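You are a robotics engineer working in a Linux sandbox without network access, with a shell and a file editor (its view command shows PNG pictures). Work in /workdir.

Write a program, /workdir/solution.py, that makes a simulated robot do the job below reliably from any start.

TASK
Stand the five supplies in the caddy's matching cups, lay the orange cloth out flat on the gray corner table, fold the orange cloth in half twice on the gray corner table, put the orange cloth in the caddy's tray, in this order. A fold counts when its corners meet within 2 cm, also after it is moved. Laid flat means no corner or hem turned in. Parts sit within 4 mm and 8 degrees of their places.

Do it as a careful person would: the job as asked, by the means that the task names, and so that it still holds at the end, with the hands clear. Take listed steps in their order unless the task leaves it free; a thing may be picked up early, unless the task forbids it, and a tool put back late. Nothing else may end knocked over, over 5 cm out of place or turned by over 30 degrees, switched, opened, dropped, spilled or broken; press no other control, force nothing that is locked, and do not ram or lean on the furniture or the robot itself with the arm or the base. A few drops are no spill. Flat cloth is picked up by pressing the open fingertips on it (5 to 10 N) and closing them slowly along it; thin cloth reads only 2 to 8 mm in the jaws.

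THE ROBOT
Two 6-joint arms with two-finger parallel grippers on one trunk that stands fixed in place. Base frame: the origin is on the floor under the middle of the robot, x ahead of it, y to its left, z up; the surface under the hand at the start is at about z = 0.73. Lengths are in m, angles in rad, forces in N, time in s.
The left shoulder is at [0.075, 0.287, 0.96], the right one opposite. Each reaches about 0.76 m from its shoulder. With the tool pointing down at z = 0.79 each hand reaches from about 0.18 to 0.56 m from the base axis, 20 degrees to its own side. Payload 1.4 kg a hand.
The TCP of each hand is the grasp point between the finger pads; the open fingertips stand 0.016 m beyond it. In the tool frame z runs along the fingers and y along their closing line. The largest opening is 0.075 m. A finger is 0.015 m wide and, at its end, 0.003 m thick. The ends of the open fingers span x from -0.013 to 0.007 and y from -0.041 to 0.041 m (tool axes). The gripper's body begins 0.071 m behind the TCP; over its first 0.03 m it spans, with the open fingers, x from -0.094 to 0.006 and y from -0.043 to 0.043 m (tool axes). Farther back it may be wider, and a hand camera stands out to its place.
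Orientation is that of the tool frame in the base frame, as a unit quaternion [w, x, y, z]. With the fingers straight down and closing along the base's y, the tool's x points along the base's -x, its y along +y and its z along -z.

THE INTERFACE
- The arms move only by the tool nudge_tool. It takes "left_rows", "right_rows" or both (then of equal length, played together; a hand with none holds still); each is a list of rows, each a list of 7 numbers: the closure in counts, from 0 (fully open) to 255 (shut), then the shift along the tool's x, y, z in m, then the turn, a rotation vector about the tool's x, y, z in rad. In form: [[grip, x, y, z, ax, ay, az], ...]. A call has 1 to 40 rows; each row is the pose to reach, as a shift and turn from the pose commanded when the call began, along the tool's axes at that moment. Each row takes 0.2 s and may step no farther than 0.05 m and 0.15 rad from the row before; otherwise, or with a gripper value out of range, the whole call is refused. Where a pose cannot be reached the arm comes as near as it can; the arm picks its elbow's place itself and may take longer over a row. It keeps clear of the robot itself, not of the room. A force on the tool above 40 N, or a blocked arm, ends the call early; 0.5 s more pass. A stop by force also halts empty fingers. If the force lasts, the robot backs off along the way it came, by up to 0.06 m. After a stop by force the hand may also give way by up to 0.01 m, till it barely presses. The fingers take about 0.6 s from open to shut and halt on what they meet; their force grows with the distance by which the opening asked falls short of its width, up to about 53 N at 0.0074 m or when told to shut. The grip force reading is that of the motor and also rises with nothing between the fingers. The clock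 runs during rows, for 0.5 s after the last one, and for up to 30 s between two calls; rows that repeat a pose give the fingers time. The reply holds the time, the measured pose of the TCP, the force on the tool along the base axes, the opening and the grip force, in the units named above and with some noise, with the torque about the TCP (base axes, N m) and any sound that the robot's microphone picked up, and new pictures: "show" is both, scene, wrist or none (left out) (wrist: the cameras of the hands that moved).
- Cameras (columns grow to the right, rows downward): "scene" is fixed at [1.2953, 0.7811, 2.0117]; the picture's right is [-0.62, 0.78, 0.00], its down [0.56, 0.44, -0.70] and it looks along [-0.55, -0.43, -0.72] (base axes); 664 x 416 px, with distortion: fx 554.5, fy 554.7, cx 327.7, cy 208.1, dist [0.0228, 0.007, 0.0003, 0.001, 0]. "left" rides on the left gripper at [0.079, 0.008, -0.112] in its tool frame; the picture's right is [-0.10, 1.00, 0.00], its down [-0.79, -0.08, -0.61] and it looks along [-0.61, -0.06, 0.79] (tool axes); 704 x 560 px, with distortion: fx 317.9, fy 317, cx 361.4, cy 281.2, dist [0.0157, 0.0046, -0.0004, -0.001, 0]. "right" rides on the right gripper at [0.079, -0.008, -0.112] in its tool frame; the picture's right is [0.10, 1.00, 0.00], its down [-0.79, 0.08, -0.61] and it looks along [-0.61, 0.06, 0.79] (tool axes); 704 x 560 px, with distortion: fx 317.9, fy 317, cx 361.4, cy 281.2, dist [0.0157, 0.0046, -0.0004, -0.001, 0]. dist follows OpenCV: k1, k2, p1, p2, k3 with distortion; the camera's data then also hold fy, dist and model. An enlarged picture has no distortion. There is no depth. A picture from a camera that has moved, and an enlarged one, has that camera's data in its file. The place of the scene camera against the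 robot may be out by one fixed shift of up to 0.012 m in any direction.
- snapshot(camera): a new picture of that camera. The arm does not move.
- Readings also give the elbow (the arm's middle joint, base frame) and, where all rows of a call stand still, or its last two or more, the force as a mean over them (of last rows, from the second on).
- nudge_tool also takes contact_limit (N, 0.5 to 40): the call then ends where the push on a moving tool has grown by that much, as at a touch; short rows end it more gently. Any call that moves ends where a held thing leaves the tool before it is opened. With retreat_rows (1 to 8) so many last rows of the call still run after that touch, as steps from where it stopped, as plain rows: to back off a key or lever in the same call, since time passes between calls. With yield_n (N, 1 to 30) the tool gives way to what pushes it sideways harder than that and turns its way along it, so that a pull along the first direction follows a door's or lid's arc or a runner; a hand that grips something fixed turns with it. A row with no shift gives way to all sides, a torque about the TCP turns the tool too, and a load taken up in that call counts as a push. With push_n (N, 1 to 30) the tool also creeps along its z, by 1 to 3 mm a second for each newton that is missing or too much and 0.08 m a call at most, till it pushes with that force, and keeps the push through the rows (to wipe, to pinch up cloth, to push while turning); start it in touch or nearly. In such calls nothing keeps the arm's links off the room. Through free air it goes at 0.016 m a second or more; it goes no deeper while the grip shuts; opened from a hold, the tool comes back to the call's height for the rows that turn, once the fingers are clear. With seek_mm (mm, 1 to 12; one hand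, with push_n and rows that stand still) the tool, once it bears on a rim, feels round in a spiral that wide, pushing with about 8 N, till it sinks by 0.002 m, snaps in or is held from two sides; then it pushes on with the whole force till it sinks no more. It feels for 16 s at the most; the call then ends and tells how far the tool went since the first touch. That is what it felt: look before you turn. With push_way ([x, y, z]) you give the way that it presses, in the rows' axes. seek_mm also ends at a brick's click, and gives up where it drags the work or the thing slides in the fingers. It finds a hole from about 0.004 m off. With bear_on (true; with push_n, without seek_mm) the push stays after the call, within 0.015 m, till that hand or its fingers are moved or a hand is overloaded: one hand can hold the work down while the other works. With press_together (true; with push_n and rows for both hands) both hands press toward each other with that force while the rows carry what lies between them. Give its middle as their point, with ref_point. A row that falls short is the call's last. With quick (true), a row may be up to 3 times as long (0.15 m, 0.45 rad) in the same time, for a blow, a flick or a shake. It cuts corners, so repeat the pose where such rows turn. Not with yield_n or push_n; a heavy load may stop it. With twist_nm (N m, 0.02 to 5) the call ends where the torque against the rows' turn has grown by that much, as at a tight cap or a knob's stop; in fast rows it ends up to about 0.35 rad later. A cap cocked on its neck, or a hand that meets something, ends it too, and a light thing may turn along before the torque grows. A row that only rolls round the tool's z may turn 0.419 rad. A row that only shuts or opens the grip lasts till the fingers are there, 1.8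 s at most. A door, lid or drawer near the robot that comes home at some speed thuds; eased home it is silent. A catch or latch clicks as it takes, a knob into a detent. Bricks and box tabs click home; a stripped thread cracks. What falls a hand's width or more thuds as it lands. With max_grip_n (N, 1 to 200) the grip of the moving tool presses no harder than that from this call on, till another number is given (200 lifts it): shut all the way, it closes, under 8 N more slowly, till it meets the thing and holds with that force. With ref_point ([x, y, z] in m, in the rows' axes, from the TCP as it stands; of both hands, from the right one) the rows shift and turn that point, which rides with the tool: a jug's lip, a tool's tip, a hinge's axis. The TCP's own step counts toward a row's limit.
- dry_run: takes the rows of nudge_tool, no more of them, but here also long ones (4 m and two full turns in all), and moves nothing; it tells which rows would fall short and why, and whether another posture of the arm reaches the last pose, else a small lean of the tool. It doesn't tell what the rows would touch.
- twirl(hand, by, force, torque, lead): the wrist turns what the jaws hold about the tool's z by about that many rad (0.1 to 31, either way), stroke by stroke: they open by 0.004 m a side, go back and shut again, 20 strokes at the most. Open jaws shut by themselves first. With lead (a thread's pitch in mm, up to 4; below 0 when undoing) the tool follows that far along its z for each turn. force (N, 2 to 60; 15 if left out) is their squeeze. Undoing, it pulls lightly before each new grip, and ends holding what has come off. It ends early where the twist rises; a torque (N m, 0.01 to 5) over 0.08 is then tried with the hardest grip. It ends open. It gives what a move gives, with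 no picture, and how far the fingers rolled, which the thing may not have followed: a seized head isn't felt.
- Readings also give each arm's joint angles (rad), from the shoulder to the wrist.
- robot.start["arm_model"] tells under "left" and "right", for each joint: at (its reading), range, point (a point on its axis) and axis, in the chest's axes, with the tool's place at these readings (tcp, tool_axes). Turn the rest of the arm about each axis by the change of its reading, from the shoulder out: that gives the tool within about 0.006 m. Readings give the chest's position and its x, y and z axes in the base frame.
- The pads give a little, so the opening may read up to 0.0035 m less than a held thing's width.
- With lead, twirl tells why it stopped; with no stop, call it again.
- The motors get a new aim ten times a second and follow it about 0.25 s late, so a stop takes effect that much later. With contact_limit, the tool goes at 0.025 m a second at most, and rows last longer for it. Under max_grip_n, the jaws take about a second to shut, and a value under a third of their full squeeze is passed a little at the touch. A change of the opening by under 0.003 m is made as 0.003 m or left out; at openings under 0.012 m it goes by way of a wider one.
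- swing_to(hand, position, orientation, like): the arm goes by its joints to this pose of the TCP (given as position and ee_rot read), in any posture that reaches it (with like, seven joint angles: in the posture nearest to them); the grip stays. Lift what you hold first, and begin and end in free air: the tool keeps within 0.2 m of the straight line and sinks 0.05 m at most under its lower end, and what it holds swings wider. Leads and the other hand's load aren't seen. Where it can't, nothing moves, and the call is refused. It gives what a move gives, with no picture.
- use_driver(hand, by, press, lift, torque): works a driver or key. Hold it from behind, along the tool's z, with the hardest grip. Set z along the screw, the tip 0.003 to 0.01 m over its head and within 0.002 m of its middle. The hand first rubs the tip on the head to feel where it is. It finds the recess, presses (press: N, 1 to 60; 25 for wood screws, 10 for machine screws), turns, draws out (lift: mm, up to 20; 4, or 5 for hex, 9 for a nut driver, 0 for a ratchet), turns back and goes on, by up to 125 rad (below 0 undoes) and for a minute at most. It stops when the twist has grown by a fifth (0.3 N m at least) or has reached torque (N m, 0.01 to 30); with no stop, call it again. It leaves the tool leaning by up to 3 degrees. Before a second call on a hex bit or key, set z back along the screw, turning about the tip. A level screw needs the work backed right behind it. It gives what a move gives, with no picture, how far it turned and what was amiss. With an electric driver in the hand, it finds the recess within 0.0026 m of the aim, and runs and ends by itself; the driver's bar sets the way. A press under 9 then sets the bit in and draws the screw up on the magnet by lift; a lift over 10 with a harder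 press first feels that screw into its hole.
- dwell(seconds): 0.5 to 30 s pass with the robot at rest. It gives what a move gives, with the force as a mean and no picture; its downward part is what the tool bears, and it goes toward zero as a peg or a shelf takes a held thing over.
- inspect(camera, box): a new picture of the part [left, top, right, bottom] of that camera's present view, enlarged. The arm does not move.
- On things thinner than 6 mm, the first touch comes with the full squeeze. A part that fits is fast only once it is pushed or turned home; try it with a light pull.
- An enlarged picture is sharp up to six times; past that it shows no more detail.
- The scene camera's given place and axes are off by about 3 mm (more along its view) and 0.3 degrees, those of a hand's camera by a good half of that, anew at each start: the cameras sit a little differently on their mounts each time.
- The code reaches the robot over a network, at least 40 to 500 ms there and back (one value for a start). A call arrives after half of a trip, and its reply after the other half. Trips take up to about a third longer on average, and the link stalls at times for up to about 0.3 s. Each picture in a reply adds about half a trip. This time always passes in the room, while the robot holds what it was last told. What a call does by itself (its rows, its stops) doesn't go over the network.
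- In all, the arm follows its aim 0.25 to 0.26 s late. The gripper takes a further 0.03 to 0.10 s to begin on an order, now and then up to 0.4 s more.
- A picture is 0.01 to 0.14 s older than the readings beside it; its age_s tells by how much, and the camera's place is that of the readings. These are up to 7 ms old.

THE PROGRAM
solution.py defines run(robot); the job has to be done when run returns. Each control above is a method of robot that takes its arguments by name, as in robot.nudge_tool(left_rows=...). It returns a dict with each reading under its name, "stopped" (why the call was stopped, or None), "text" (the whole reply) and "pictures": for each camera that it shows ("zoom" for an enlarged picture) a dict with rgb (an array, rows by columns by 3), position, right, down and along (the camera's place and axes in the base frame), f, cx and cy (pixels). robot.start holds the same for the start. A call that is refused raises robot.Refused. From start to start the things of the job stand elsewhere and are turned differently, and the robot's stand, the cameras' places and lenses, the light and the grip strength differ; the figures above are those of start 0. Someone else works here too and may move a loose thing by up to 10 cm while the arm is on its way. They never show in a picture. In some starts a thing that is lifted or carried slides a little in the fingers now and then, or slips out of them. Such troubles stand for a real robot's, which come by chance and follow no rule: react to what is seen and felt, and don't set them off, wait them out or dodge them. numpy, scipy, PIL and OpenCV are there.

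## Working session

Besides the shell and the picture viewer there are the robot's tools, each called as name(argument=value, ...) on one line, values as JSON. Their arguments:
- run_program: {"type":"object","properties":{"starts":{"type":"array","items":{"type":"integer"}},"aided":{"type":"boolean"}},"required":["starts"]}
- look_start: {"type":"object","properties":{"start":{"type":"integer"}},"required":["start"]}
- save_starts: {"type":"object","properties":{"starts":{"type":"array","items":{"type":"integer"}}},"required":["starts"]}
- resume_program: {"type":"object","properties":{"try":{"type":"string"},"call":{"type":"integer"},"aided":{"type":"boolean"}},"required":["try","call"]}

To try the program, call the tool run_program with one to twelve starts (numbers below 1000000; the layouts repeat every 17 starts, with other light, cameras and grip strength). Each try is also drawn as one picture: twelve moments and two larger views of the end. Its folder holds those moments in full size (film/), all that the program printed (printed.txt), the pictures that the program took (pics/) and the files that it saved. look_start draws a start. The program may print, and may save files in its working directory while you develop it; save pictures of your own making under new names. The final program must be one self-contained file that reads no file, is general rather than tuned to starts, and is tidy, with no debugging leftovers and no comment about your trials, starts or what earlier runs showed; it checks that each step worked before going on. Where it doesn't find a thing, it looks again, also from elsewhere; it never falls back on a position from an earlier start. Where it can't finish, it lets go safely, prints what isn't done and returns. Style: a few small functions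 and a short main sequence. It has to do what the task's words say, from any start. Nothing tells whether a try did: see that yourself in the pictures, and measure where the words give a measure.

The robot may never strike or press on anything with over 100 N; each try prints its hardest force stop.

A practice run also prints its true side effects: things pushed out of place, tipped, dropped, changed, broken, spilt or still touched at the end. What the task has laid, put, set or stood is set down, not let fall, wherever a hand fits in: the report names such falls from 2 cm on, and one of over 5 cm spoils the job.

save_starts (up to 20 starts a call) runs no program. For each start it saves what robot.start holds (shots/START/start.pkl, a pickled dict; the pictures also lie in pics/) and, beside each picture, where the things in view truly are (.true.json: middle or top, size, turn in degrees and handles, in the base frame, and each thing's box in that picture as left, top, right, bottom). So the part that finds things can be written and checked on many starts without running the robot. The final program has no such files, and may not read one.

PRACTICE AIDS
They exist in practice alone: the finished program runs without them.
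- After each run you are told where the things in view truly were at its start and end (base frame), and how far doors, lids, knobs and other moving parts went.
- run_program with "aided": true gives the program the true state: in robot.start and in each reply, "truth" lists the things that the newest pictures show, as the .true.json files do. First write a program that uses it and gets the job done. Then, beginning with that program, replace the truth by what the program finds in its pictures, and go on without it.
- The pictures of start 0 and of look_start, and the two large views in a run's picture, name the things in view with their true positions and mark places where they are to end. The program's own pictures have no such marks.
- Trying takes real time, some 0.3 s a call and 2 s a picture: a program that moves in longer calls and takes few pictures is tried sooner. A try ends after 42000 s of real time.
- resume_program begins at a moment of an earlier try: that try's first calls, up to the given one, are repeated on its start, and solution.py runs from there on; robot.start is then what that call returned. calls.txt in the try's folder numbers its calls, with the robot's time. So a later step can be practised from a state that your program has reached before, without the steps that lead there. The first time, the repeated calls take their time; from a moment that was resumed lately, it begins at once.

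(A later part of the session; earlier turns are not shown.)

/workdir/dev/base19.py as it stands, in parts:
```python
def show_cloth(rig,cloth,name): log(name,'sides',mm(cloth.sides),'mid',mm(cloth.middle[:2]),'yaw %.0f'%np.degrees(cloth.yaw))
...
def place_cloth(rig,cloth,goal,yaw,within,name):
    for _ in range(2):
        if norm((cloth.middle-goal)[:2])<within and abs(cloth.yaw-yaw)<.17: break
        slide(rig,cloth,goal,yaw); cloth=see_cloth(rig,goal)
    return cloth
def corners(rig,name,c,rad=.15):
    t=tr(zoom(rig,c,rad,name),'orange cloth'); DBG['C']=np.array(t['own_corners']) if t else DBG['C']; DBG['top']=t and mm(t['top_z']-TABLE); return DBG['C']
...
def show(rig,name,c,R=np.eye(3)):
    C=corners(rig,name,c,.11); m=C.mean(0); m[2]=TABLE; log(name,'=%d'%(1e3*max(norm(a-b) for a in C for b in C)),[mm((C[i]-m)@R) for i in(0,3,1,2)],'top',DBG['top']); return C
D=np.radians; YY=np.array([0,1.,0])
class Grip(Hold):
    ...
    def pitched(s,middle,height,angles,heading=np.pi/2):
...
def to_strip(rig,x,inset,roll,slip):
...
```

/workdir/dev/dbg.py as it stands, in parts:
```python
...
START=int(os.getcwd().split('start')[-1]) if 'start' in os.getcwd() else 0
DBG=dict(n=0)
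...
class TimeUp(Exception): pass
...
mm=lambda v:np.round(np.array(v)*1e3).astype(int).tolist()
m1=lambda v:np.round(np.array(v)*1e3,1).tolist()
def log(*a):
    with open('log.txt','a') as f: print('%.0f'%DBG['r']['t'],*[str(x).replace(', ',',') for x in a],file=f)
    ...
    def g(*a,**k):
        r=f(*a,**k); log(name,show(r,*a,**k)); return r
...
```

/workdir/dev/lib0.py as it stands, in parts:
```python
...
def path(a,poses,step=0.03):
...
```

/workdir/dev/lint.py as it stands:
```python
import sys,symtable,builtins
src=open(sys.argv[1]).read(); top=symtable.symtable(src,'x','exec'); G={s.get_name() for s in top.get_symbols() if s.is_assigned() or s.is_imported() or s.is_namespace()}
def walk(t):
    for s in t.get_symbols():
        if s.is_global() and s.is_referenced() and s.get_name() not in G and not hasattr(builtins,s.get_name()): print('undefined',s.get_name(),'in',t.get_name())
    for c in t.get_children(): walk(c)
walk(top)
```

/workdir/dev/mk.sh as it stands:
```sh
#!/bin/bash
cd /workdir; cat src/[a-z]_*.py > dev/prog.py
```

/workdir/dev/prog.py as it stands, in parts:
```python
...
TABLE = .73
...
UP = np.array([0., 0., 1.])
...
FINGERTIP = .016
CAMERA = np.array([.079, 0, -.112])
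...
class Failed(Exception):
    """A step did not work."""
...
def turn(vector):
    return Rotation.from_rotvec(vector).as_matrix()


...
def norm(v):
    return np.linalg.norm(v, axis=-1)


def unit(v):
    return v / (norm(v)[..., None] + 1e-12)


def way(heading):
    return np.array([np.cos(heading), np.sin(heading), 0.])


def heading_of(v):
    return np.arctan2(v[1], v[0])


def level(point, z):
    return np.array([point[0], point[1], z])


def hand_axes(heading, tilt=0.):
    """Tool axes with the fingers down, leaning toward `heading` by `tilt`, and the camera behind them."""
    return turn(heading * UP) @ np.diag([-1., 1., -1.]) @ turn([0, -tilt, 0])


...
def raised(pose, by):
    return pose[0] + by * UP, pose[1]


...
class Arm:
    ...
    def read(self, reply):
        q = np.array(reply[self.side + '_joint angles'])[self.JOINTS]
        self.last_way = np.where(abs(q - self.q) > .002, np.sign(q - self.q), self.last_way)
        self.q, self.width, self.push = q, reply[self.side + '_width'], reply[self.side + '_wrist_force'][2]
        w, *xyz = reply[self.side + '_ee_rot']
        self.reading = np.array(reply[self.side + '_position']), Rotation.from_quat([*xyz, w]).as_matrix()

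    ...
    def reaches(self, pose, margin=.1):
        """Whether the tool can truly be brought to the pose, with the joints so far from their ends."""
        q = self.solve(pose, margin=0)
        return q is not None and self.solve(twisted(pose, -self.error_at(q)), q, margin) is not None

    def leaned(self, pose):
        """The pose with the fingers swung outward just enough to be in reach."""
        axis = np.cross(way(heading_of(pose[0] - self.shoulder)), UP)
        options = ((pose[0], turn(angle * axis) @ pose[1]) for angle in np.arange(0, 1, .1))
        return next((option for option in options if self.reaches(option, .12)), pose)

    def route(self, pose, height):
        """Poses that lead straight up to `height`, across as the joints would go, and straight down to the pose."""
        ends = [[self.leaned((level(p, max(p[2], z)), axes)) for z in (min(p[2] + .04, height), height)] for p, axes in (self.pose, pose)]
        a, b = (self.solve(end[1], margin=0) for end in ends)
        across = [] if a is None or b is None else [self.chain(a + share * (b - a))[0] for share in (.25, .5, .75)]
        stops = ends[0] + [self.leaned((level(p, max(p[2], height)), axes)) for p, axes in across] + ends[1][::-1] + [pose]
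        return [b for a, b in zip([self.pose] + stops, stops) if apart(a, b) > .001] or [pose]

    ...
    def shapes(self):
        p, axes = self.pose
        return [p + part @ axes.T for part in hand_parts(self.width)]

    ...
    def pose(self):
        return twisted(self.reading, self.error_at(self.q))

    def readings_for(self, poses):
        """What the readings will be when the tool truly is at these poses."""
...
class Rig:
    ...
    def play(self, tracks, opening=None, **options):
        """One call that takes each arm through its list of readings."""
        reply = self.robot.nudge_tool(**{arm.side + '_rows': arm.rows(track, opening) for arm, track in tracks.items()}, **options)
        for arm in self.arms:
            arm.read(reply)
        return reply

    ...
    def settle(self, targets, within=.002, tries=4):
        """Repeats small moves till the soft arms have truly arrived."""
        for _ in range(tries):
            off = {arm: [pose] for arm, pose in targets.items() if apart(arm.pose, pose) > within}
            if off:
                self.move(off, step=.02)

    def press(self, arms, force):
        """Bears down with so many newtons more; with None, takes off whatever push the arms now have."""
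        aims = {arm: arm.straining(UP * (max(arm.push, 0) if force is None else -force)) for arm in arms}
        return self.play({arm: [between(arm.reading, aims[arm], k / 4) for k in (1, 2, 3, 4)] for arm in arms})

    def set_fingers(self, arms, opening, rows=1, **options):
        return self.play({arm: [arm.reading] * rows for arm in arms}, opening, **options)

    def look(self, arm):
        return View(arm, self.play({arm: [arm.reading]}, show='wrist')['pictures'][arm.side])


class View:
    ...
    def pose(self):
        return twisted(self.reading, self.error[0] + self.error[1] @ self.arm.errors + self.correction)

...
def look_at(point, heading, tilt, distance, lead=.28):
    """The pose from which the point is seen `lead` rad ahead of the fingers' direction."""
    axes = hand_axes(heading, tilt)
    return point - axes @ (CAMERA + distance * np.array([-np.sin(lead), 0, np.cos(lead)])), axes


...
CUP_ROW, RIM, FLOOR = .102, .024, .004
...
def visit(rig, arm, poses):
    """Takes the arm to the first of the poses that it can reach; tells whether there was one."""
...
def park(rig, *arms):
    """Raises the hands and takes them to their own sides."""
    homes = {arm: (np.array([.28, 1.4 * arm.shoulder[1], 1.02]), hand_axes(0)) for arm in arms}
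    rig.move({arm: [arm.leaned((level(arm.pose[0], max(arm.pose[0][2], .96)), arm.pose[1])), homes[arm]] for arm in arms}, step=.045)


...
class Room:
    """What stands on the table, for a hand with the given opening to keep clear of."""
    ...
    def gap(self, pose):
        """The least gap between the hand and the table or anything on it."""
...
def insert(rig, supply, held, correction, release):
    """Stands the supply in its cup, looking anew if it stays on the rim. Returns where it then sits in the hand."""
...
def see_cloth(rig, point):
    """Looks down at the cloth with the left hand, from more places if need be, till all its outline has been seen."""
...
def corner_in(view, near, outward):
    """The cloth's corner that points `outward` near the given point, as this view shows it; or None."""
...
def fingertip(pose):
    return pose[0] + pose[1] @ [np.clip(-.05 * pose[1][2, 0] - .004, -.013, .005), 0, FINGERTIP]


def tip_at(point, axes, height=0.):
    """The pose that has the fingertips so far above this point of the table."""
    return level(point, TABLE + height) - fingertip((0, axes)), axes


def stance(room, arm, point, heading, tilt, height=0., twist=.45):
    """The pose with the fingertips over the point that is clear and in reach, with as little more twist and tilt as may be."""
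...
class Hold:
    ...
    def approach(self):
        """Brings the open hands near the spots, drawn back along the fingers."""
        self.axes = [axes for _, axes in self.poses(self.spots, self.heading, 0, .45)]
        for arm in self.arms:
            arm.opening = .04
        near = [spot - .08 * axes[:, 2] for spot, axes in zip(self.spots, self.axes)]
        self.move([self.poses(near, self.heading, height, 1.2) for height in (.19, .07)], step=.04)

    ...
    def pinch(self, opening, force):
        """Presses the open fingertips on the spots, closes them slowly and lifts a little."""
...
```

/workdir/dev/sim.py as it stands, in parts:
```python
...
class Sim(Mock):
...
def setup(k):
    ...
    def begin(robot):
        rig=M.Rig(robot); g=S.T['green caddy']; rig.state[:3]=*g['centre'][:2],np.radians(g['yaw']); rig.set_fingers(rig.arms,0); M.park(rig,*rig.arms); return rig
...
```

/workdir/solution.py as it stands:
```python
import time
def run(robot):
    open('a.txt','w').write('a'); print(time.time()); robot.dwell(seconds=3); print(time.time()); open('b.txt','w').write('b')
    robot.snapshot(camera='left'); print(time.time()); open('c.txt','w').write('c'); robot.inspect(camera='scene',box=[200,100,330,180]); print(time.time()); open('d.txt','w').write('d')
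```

View /tmp/a.png

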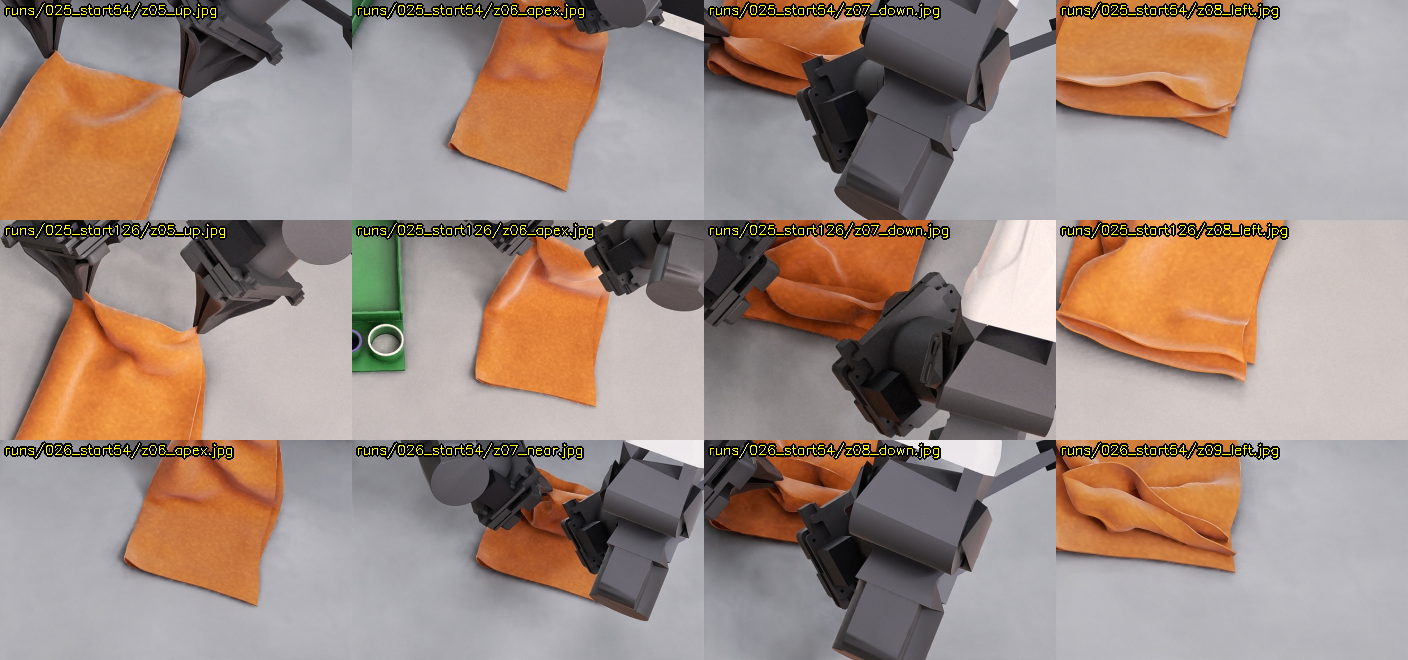

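```bash
cd /workdir
cat > dev/base21.py <<'E'
def from_above(rig,arm,point,heading):
    visit(rig,arm,(look_at(point,heading,tilt,.27,.25) for tilt in(.05,.2,.35,.5,.65))); return rig.look(arm)
def mv(rig,paths,**k):
    st=rig.move(paths,**k)
    if st: log('MOVE',st[:90])
def ends(rig,cloth,depth,loop):
    C=cloth.corners; ex=unit(C[1]-C[0]+C[2]-C[3]); ey=np.cross(UP,ex); T=corners(rig,'before',C[3],.1); rig.left.opening=0
    e=corner_in(from_above(rig,rig.left,C[3],heading_of(ex)-D(45)),C[3],-unit(ex-ey)); note=[e is not None and mm((e-C[3])[:2])]; e=C[3] if e is None else e
    note+=[[mm((t-e)[:2]) for t in T[[0,3,1,2]] if norm(t-e)<.08],'width',mm((e-C[0])@ey)]; f=C[0]+ey*np.clip((e-C[0])@ey-.152,-.004,.012)
    rig.move({rig.left:[rig.left.leaned(tip_at(e+[0,.07,0],hand_axes(heading_of(ex)-D(55),.7),.16))]})
    h=Grip(rig,(rig.right,rig.left),[f+loop*(ex+ey),e+depth*(ex-ey)],heading_of(ey)); h.styles=[(D(55)-np.pi/2,.75),(-D(45)-np.pi/2,.75)]; h.stretch=-.0015; h.approach()
    log(' seen',*note); h.pinch((.056,.055),8); h.depth=depth; return h
def flip(rig,h,short,release):
    A,B=[1,2],[0,3]; C=corners(rig,'up',h.spots[1],.12); f=fingertip(rig.left.pose); log('up',[mm(C[i]-f) for i in A],'span',mm(h.span)); [rig.look(a) for a in h.arms]
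    mid=np.mean(h.spots,0); at=lambda m,z,t:h.pitched(m,z,(t*D(60),t*D(65))); X=lambda x:np.array([x,mid[1],TABLE]); h.onward=way(0)
    h.move([at(X(mid[0]),.08,.2),at(X(.28),.13,.3),at(X(.255),.15,.45),at(X(.255),.15,.45),at(X(.30),.135,.6)],step=.02)
    C=corners(rig,'apex',X(.4),.15); b=C[B].mean(0); [rig.look(a) for a in h.arms]; end=level(b,TABLE)-[h.depth+short,h.depth+h.span/2+h.stretch,0]
    h.move([at(end-[.095,0,0],.105,.85),at(end-[.045,0,0],.06,1),at(end-[.012,0,0],.025,1)],step=.015); rig.settle(dict(zip(h.arms,at(end,.016,1))),.003,3); h.move([at(end,.012,1)],step=.005)
    C=corners(rig,'down',b,.1); log('down',h.got,'B',mm(b[:2]),'A',[mm(C[i]-b) for i in A],'B',[mm((C[i]-b)[:2]) for i in B])
    h.let_go(*release); return end-[.05,0,0]
def near_edge(cloth):
    ahead=way(cloth.yaw); aside=np.cross(UP,ahead); u,v=(cloth.points-cloth.middle)@ahead,(cloth.points-cloth.middle)@aside; bins=np.arange(-.05,.051,.01)
    slope,offset=np.polyfit(bins,[u[abs(v-b)<.003].min() for b in bins],1); near=u-offset-slope*v<.025
    return [cloth.middle+(offset+slope*e)*ahead+e*aside for e in(v[near].min(),v[near].max())]
def sense(arm): return -np.sign(arm.shoulder[1])
def jaw_axes(arm,yaw,slope,swing=.61):
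    s=sense(arm); return turn(yaw*UP)@turn([0,slope,0])@turn(s*swing*UP)@np.array([[0,0,1],[-s,0,0],[0,-s,0]])
def jaw_tip(arm,opening): return np.array([.005,sense(arm)*(opening/2+.003),FINGERTIP])
def tip_of(arm): return arm.pose[0]+arm.pose[1]@jaw_tip(arm,arm.width)
def jaw_at(room,arm,point,height,yaw,slope,opening):
    for more in sorted(np.arange(-4,17)*.07,key=lambda m:max(m,-2*m)):
        axes=jaw_axes(arm,yaw,slope+more); pose=level(point,TABLE+height)-axes@jaw_tip(arm,opening),axes; x,_,z=(pose[0]+np.array([CAMERA,[0,0,-.15]])@axes.T).T
        if ((x>.205)|(z>.9)).all() and room.gap(raised(pose,.003))>0 and arm.reaches(pose,.05): DBG['g'+arm.side[0]]=round(np.degrees(slope+more)); return pose
    log('no jaw pose',arm.side,mm(point[:2]),mm(height),round(np.degrees(yaw))); raise Failed('jaw')
class Clamp:
    OPEN=.05
    def __init__(s,rig,cloth,slope,depth,inset,grip,press,tag):
        s.rig,s.slope,s.depth,s.grip,s.press,s.tag=rig,slope,depth,grip,press,tag; R,L=s.arms=rig.right,rig.left; r,l=near_edge(cloth); aside=unit(l-r); s.yaw=heading_of(aside)-np.pi/2; s.ahead=way(s.yaw); s.room=Room(rig,s.OPEN)
        log(' nose',mm(r[:2]),mm(l[:2]),'len',mm(((cloth.points-r)@s.ahead).max())); s.C0=corners(rig,tag+'0',cloth.middle,.12)
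        pin=stance(s.room,L,l-.04*aside+.075*s.ahead,s.yaw-np.pi/2,.6,.006); L.opening=.03
        mv(rig,{L:L.route(raised(pin,.03),TABLE+.14)},step=.045); rig.settle({L:raised(pin,.008)},.004,2); mv(rig,{L:[pin]},step=.004); rig.press([L],4)
        s.scoop(R,r+inset*aside,True); rig.press([L],-4); mv(rig,{L:[raised(L.pose,.025),raised(L.pose,.06)]},step=.02)
        s.scoop(L,l-inset*aside,False); s.room=Room(rig,.02); tips=[tip_of(a) for a in s.arms]; s.mid=np.mean(tips,0); s.span=norm((tips[1]-tips[0])[:2]); s.yaw=heading_of(tips[1]-tips[0])-np.pi/2; s.twist=heading_of(s.ahead)-s.yaw
    def scoop(s,arm,nose,first):
        rig=s.rig; at=lambda d,h,w=s.OPEN:jaw_at(s.room,arm,nose+d*s.ahead,h,s.yaw,s.slope,w); arm.opening=s.OPEN; other=rig.left if first else rig.right
        mv(rig,{arm:arm.route(at(-.03,.04),TABLE+.16) if first else [at(-.03,.06),at(-.03,.04)]},step=.04); rig.settle({arm:at(-.02,.007)},.003,3); rig.look(arm); mv(rig,{arm:[at(-.018,0)]},step=.004)
        if s.press: opts=dict(push_n=s.press,push_way=(-UP@arm.pose[1]).tolist()); rig.play({arm:[arm.reading]*3},**opts)
        else: opts={}; rig.press([arm],2.5)
        h=tip_of(arm)[2]-TABLE; mv(rig,{arm:[at(s.depth,h)]},step=.005,**opts); t=tip_of(arm); f=round(arm.push); rig.look(arm); first and rig.look(other); C=corners(rig,s.tag+'in',nose,.07)
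        if not s.press: rig.press([arm],-2.5)
        d=(t-nose)@s.ahead; rig.play({arm:arm.readings_for([at(d+k*.0006,h+.002*k,w) for k,w in enumerate((.05,.042,.034,.026,.018),1)])},.018); r=rig.set_fingers([arm],0,1,max_grip_n=s.grip); rig.set_fingers([arm],0,2)
        rig.look(arm); corners(rig,s.tag+'shut',nose,.07); log(' scoop',arm.side[0],DBG['g'+arm.side[0]],'h',mm(h),'tip',mm(t-level(nose,TABLE)),f,'moved',mm((C-s.C0).mean(0)[:2]),'w',m1(arm.width),mm(tip_of(arm)-level(nose,TABLE)),r['stopped'] and 'STOP' or '')
    def poses(s,mid,height,yaw,slope,opening=.004):
        return [jaw_at(s.room,a,mid-sense(a)*(s.span/2-.0005)*way(yaw+np.pi/2),height,yaw+s.twist,slope,opening) for a in s.arms]
    def move(s,stops,**k): mv(s.rig,dict(zip(s.arms,map(list,zip(*stops)))),**k)
    def lay(s,nose,yaw,floor,run_up,steep,last):
        rig=s.rig; ahead=way(yaw); length=.151-s.depth; end=nose+s.depth*ahead; start=end+(length+run_up)*ahead; hang=length+.03+8*floor
        s.move([s.poses(s.mid+.03*s.ahead,hang/2,s.yaw,(s.slope+steep)/2),s.poses(s.mid+.06*s.ahead,hang,s.yaw,steep)]+[s.poses(s.mid+.06*s.ahead+t*(start-s.mid-.06*s.ahead),hang,s.yaw+t*(yaw-s.yaw),steep) for t in(.25,.5,.75,1,1)],step=.02)
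        C=corners(rig,s.tag+'hang',level(start,TABLE+.08),.14); log(' hang',DBG['gr'],DBG['gl'],m1([a.width for a in s.arms]),[mm((c-tip_of(rig.left))@turn(yaw*UP)) for c in C[[0,3,1,2]]]); [rig.look(a) for a in s.arms]
        s.move([s.poses(end+t*length*ahead,floor+.012+t*(length-.024),yaw,last+t*(steep-last)) for t in(1,.57,.14,0)],step=.015); rig.settle(dict(zip(s.arms,s.poses(end,floor+.006,yaw,last))),.004,1)
        show(rig,s.tag+'held',nose+.075*ahead,turn(yaw*UP)); s.out=-ahead; log(' laid',DBG['gr'],DBG['gl'])
    def let_go(s,rise):
        rig=s.rig; now=[(tip_of(a),a.pose[1]) for a in s.arms]; at=lambda d,w:[(p+d*(s.out+rise*UP)-ax@jaw_tip(a,w),ax) for a,(p,ax) in zip(s.arms,now)]
        rig.play({a:a.readings_for([at(0,w)[i] for w in(.014,.024,.034)]) for i,a in enumerate(s.arms)},.034); s.move([at(.03,.034)],step=.005)
        s.move([[a.leaned((a.pose[0]+.008*s.out+up*UP,a.pose[1])) for a in s.arms] for up in(.02,.13)],step=.03); s.move([[a.leaned((level(a.pose[0],.93)+[.03,-.05*sense(a),0],hand_axes(sense(a)*.9,.4))) for a in s.arms]],step=.04); park(rig,*s.arms)
E
cat > dev/exp21.py <<'E'
def run_cloth(robot,k):
    rig=begin(robot); depth,loop=((.011,.012),(.014,.014))[k%2]; short,release=((0,(.013,.035)),(0,(.018,.025)),(-.004,(.022,.02)))[k%3]
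    slope,deep=((35,.024),(42,.024),(35,.03))[k//4]; grip=(200,15)[k//2%2]; press=(2,0)[k//3%2]; steep=(70,45)[k//6]
    log('depth',mm(depth),'short',mm(short),mm(release),'| slope',slope,'deep',mm(deep),'grip',grip,'press',press,'steep',steep)
    cloth,y0=to_strip(rig,.485,.021,.65,(.016,.02)); h=ends(rig,cloth,depth,loop); c=flip(rig,h,short,release); show(rig,'fold2',c)
    cloth=see_cloth(rig,c); show_cloth(rig,cloth,'packet'); goal=np.array([.505,y0+.085,TABLE]); o,a=rig.caddy
    for tag in 'ab':
        cloth=place_cloth(rig,cloth,goal,.1,.025,''); c=Clamp(rig,cloth,D(slope),deep,.02,grip,press,tag)
        if tag=='a': c.lay(goal-.075*way(.1),.1,0,.03,D(steep),D(slope+5)); c.let_go(.15); show(rig,'relaid',goal); cloth=see_cloth(rig,goal)
        else: c.lay(o+a@[0,-.035-.068,0],heading_of(a[:,1]),FLOOR,.015,D(steep),D(58)); c.let_go(.6); show(rig,'tray',o+a@[0,-.035,0])
def run(robot):
    DBG['cap']=480
    try: run_cloth(robot,START//17)
    except (TimeUp,Failed) as e: print('ended',repr(e))
E
cat > dev/x11.py <<'E'
import sys; sys.path.insert(0,'/workdir/dev')
from sim import *
from scipy.optimize import linprog
from scipy.spatial import ConvexHull
def depth(A,B):
    E=np.r_[ConvexHull(A).equations,ConvexHull(B).equations]; r=linprog([0,0,0,1],A_ub=np.c_[E[:,:3],-np.ones(len(E))],b_ub=-E[:,3],bounds=[(None,None)]*4); return 2*r.x[3]
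for k in map(int,sys.argv[1:]):
    M,S=setup(k); G=[]; Z=.732; mv=M.mv
    def m(rig,paths,**kw):
        for i in range(len(list(paths.values())[0])):
            mv(rig,{a:[p[i]] for a,p in paths.items()},**kw); a,b=[x.shapes() for x in rig.arms]
            if M.norm(rig.left.pose[0]-rig.right.pose[0])<.25: G.append((*min((round(1e3*depth(p,q)),i,j) for i,p in enumerate(a) for j,q in enumerate(b) if min(i,j)>1),round(S.r["t"])))
    M.mv=m
    def c(rig,name,c,rad=0):
        M.DBG['top']=0; y0,y1=S.poly[:,1].min(),S.poly[:,1].max()
        if name=='apex': S.poly=np.array([[.295,y0,Z],[.45,y0,Z],[.45,y1,Z],[.295,y1,Z]])
        return np.array([[.45,y1,Z]]*4)
    M.corners=c; M.run(S); L=open('log.txt').read().split('\n'); print(k%17,round(S.r['t']),L[-2].split()[1],S.short[:2],[g for g in G if g[0]<8],*[' '.join(l.split()[1:4]) for l in L if any(w in l for w in('scoop','hang','laid '))],[l for l in L if 'no ' in l or 'MOVE' in l],flush=True)
E
sh dev/mk.sh; cat dev/prog.py dev/dbg.py dev/sup.py dev/base19.py dev/base21.py dev/exp21.py > solution.py; python dev/lint.py solution.py; (python dev/x11.py 0 18 36 54 72 90 & python dev/x11.py 108 126 144 162 180 198; wait) 2>&1 | tail -30
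```

```text
ended Failed('jaw')
0 198 no [] [] scoop r 35 scoop l 35 ['198 no jaw pose right [616,131] 157 5']
6 302 tray [] [] scoop r 42 scoop l 42 hang 33 45 laid 47 47 relaid =0 [[0,0,2],[0,0,2],[0,0,2],[0,0,2]] scoop r 42 scoop l 42 hang 45 45 laid 58 58 []
ended Failed('jaw')
1 197 no [] [] scoop r 35 scoop l 35 ['197 no jaw pose right [616,131] 157 5']
ended Failed('jaw')
2 198 no [] [] scoop r 35 scoop l 35 ['198 no jaw pose right [616,131] 157 5']
7 302 tray [] [(-5, 3, 3, 175), (0, 3, 3, 181), (-6, 3, 3, 253), (-1, 3, 3, 259)] scoop r 78 scoop l 42 hang 45 45 laid 87 47 relaid =0 [[0,0,2],[0,0,2],[0,0,2],[0,0,2]] scoop r 78 scoop l 42 hang 45 45 laid 58 74 []
ended Failed('jaw')
3 199 no [] [] scoop r 35 scoop l 35 ['199 no jaw pose right [616,131] 157 5']
8 303 tray [] [] scoop r 35 scoop l 35 hang 45 45 laid 40 40 relaid =0 [[0,0,2],[0,0,2],[0,0,2],[0,0,2]] scoop r 35 scoop l 35 hang 45 45 laid 70 58 []
ended Failed('jaw')
4 194 no [] [] scoop r 42 scoop l 42 ['194 no jaw pose right [572,190] 157 6']
ended Failed('jaw')
5 193 no [] [] scoop r 42 scoop l 42 ['193 no jaw pose right [616,131] 157 5']
9 300 tray [] [(-3, 3, 3, 176), (0, 3, 3, 182), (-3, 3, 3, 252), (-1, 3, 4, 258)] scoop r 75 scoop l 35 hang 45 45 laid 84 40 relaid =0 [[0,0,2],[0,0,2],[0,0,2],[0,0,2]] scoop r 71 scoop l 35 hang 45 45 laid 58 70 []
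10 299 tray [] [] scoop r 35 scoop l 35 hang 45 45 laid 40 40 relaid =0 [[0,0,2],[0,0,2],[0,0,2],[0,0,2]] scoop r 35 scoop l 35 hang 45 45 laid 58 58 []
11 300 tray [] [] scoop r 35 scoop l 35 hang 45 45 laid 40 40 relaid =0 [[0,0,2],[0,0,2],[0,0,2],[0,0,2]] scoop r 35 scoop l 35 hang 45 45 laid 78 66 []
```

```bash
cd /workdir; python - <<'E'
s=open('dev/base21.py').read()
s=s.replace("sorted(np.arange(-4,17)*.07,key=lambda m:max(m,-2*m))","sorted(np.arange(.55,1.65,.07)-slope,key=abs)").replace("for more in sorted(","for more in [0]+sorted(")
s+='''def scoop_spot(rig,y,slope):
    room=Room(rig,.05)
    for dy,x in sorted(itertools.product(np.arange(0,.17,.02),(.505,.48,.53,.455)),key=lambda o:o[0]+.5*abs(o[1]-.505)):
        goal=np.array([x,y+dy,TABLE])
        with contextlib.suppress(Failed):
            if all(norm(jaw_at(room,a,goal+turn(.1*UP)@[u,-sense(a)*v,0],0,.1+w,slope,.05)[1]-jaw_axes(a,.1+w,slope)).max()<.01 for a in rig.arms for u in(-.11,-.04) for v in(.04,.07) for w in(-.06,.06)): log('spot',mm(goal[:2]),mm(dy)); return goal
    log('no spot'); return np.array([.505,y,TABLE])
'''
open('dev/base21.py','w').write(s)
s=open('dev/exp21.py').read()
s=s.replace("goal=np.array([.505,y0+.085,TABLE])","goal=scoop_spot(rig,y0+.085,D(slope))")
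open('dev/exp21.py','w').write(s)
s=open('dev/x11.py').read()
s=s.replace("('scoop','hang','laid ')","('spot','scoop','hang',' laid ')")
open('dev/x11.py','w').write(s)
E
cat dev/prog.py dev/dbg.py dev/sup.py dev/base19.py dev/base21.py dev/exp21.py > solution.py; python dev/lint.py solution.py; (python dev/x11.py 0 18 36 54 72 90 12 13 14 & python dev/x11.py 108 126 144 162 180 198 15 16; wait) 2>&1 | tail -30
```

```text
ended Failed('jaw')
0 200 no [] [] spot [530,235] 60 scoop r 35 scoop l 35 ['200 no jaw pose right [641,192] 157 5']
6 302 tray [] [] spot [505,240] 0 scoop r 42 scoop l 42 hang 32 45 laid 47 47 scoop r 42 scoop l 42 hang 45 45 laid 58 58 []
ended Failed('jaw')
1 198 no [] [] spot [530,235] 60 scoop r 35 scoop l 35 ['198 no jaw pose right [641,192] 157 5']
7 300 tray [] [] spot [505,239] 40 scoop r 42 scoop l 42 hang 36 45 laid 47 47 scoop r 42 scoop l 42 hang 45 45 laid 58 72 ['133 no jaw pose right [428,138] 0 2']
ended Failed('jaw')
2 200 no [] [] spot [530,235] 60 scoop r 35 scoop l 35 ['200 no jaw pose right [641,192] 157 5']
ended Failed('jaw')
8 198 no [] [] spot [530,235] 60 scoop r 35 scoop l 35 ['198 no jaw pose right [641,192] 151 5']
ended Failed('jaw')
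3 200 no [] [] spot [530,235] 60 scoop r 35 scoop l 35 ['200 no jaw pose right [641,192] 157 5']
ended Failed('jaw')
9 196 no [] [] spot [530,251] 60 scoop r 35 scoop l 35 ['196 no jaw pose right [641,208] 151 5']
4 295 tray [] [] spot [480,238] 0 scoop r 42 scoop l 42 hang 40 70 laid 47 47 scoop r 42 scoop l 42 hang 70 70 laid 58 58 []
ended Failed('jaw')
10 196 no [] [] spot [530,235] 60 scoop r 35 scoop l 35 ['196 no jaw pose right [641,192] 151 5']
5 295 tray [] [] spot [505,175] 0 scoop r 42 scoop l 42 hang 48 70 laid 47 47 scoop r 42 scoop l 42 hang 70 70 laid 64 58 []
ended Failed('jaw')
11 198 no [] [] spot [530,235] 60 scoop r 35 scoop l 35 ['198 no jaw pose right [641,192] 151 5']
ended Failed('jaw')
12 198 no [] [] spot [530,235] 60 scoop r 35 scoop l 35 ['198 no jaw pose right [641,192] 157 5']
ended Failed('jaw')
15 199 no [] [] spot [530,235] 60 scoop r 35 scoop l 35 ['199 no jaw pose right [641,192] 157 5']
ended Failed('jaw')
13 202 no [] [] spot [530,235] 60 scoop r 35 scoop l 35 ['202 no jaw pose right [641,192] 157 5']
ended Failed('jaw')
16 199 no [] [] spot [530,235] 60 scoop r 35 scoop l 35 ['199 no jaw pose right [641,192] 157 5']
ended Failed('jaw')
14 198 no [] [] spot [530,235] 60 scoop r 35 scoop l 35 ['198 no jaw pose right [641,192] 157 5']
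```

```bash
cd /workdir; python - <<'E'
s=open('dev/base21.py').read()
s=s.replace("-jaw_axes(a,.1+w,slope)).max()<.01","-jaw_axes(a,.1+w,slope)).max()<.08").replace("for w in(-.06,.06)","for w in(0,)")
open('dev/base21.py','w').write(s)
s=open('dev/exp21.py').read()
s=s.replace("c.lay(goal-.075*way(.1),.1,0,.03,D(steep),D(slope+5)); c.let_go(.15); show(rig,'relaid',goal); cloth=see_cloth(rig,goal)","n=np.array([.385,goal[1]-.007,TABLE]); c.lay(n,.1,0,.03,D(steep),D(slope+5)); c.let_go(.15); show(rig,'relaid',n+[.075,0,0]); cloth=see_cloth(rig,goal)").replace("goal,.1,.025,''","goal,.1,.03,''")
open('dev/exp21.py','w').write(s)
E
cat dev/prog.py dev/dbg.py dev/sup.py dev/base19.py dev/base21.py dev/exp21.py > solution.py; python dev/lint.py solution.py; (python dev/x11.py 0 18 36 54 72 90 & python dev/x11.py 108 126 144 162 180 198 ; wait) 2>&1 | tail -30
```

```text
0 302 tray [] [] spot [505,175] 0 scoop r 35 scoop l 35 hang 60 70 laid 40 40 scoop r 35 scoop l 35 hang 70 70 laid 64 58 []
6 301 tray [] [] spot [505,240] 0 scoop r 42 scoop l 42 hang 45 45 laid 47 47 scoop r 42 scoop l 42 hang 45 45 laid 58 58 []
1 301 tray [] [] spot [505,175] 0 scoop r 35 scoop l 35 hang 60 70 laid 40 40 scoop r 35 scoop l 35 hang 70 70 laid 88 58 []
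7 300 tray [] [] spot [505,239] 40 scoop r 42 scoop l 42 hang 45 45 laid 47 47 scoop r 42 scoop l 42 hang 45 45 laid 58 72 ['133 no jaw pose right [425,148] 0 6']
ended Failed('jaw')
2 275 no [] [] spot [505,175] 0 scoop r 35 scoop l 35 hang 60 70 laid 40 40 scoop r 35 scoop l 35 ['275 no jaw pose right [444,-272] 189 17']
8 302 tray [] [] spot [505,175] 0 scoop r 35 scoop l 35 hang 45 45 laid 40 40 scoop r 35 scoop l 35 hang 45 45 laid 72 58 []
ended Failed('jaw')
3 285 no [] [] spot [505,175] 0 scoop r 35 scoop l 35 hang 60 70 laid 40 40 scoop r 35 scoop l 35 hang 72 70 ['285 no jaw pose right [281,-300] 30 11']
9 298 tray [('right', [0.299, -0.22, 0.804], 290), ('right', [0.299, -0.22, 0.832], 291)] [] spot [505,231] 40 scoop r 35 scoop l 35 hang 45 45 laid 40 40 scoop r 35 scoop l 35 hang 45 45 laid 58 72 ['134 no jaw pose right [425,140] 0 6']
4 296 tray [] [] spot [505,238] 0 scoop r 42 scoop l 42 hang 48 70 laid 47 47 scoop r 42 scoop l 42 hang 70 70 laid 58 58 []
10 298 tray [] [] spot [505,175] 0 scoop r 35 scoop l 35 hang 45 45 laid 40 40 scoop r 35 scoop l 35 hang 45 45 laid 58 58 []
5 295 tray [] [] spot [505,175] 0 scoop r 42 scoop l 42 hang 60 70 laid 47 47 scoop r 42 scoop l 42 hang 70 70 laid 64 58 []
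11 299 tray [] [] spot [505,175] 0 scoop r 35 scoop l 35 hang 45 45 laid 40 40 scoop r 35 scoop l 35 hang 45 45 laid 76 68 []
```

```bash
cd /workdir; python - <<'E'
s=open('dev/exp21.py').read()
s=s.replace("else: c.lay(o+a@[0,-.035-.068,0],heading_of(a[:,1]),FLOOR","else: w=heading_of(a[:,1]); w=min(w,max(.03,w-.2)); c.lay(o+a@[0,-.035,0]-.07*way(w),w,FLOOR")
open('dev/exp21.py','w').write(s)
E
cat dev/prog.py dev/dbg.py dev/sup.py dev/base19.py dev/base21.py dev/exp21.py > solution.py; python dev/lint.py solution.py; (python dev/x11.py 18 36 & python dev/x11.py 54 198 ; wait) 2>&1 | tail -30
```

```text
3 301 tray [] [] spot [505,175] 0 scoop r 35 scoop l 35 hang 60 70 laid 40 40 scoop r 35 scoop l 35 hang 70 70 laid 84 72 []
1 301 tray [] [] spot [505,175] 0 scoop r 35 scoop l 35 hang 60 70 laid 40 40 scoop r 35 scoop l 35 hang 70 70 laid 58 58 []
11 299 tray [] [] spot [505,175] 0 scoop r 35 scoop l 35 hang 45 45 laid 40 40 scoop r 35 scoop l 35 hang 45 45 laid 76 68 []
ended Failed('jaw')
2 287 no [] [] spot [505,175] 0 scoop r 35 scoop l 35 hang 60 70 laid 40 40 scoop r 35 scoop l 35 hang 70 70 ['287 no jaw pose right [294,-310] 16 6']
```

```bash
cd /workdir; python - <<'E'
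s=open('dev/base21.py').read()
s=s.replace("for more in [0]+sorted(np.arange(.55,1.65,.07)-slope,key=abs):","for swing,more in itertools.product((.61,.52,.7,.43),[0]+sorted(np.arange(.55,1.65,.07)-slope,key=abs)):").replace("axes=jaw_axes(arm,yaw,slope+more);","axes=jaw_axes(arm,yaw,slope+more,swing);")
open('dev/base21.py','w').write(s)
E
cat dev/prog.py dev/dbg.py dev/sup.py dev/base19.py dev/base21.py dev/exp21.py > solution.py; python dev/lint.py solution.py; python dev/x11.py 36 2>&1 | tail -30
```

```text
2 303 tray [] [(7, 2, 2, 292)] spot [505,175] 0 scoop r 35 scoop l 35 hang 60 70 laid 40 40 scoop r 35 scoop l 35 hang 70 70 laid 84 60 []
```

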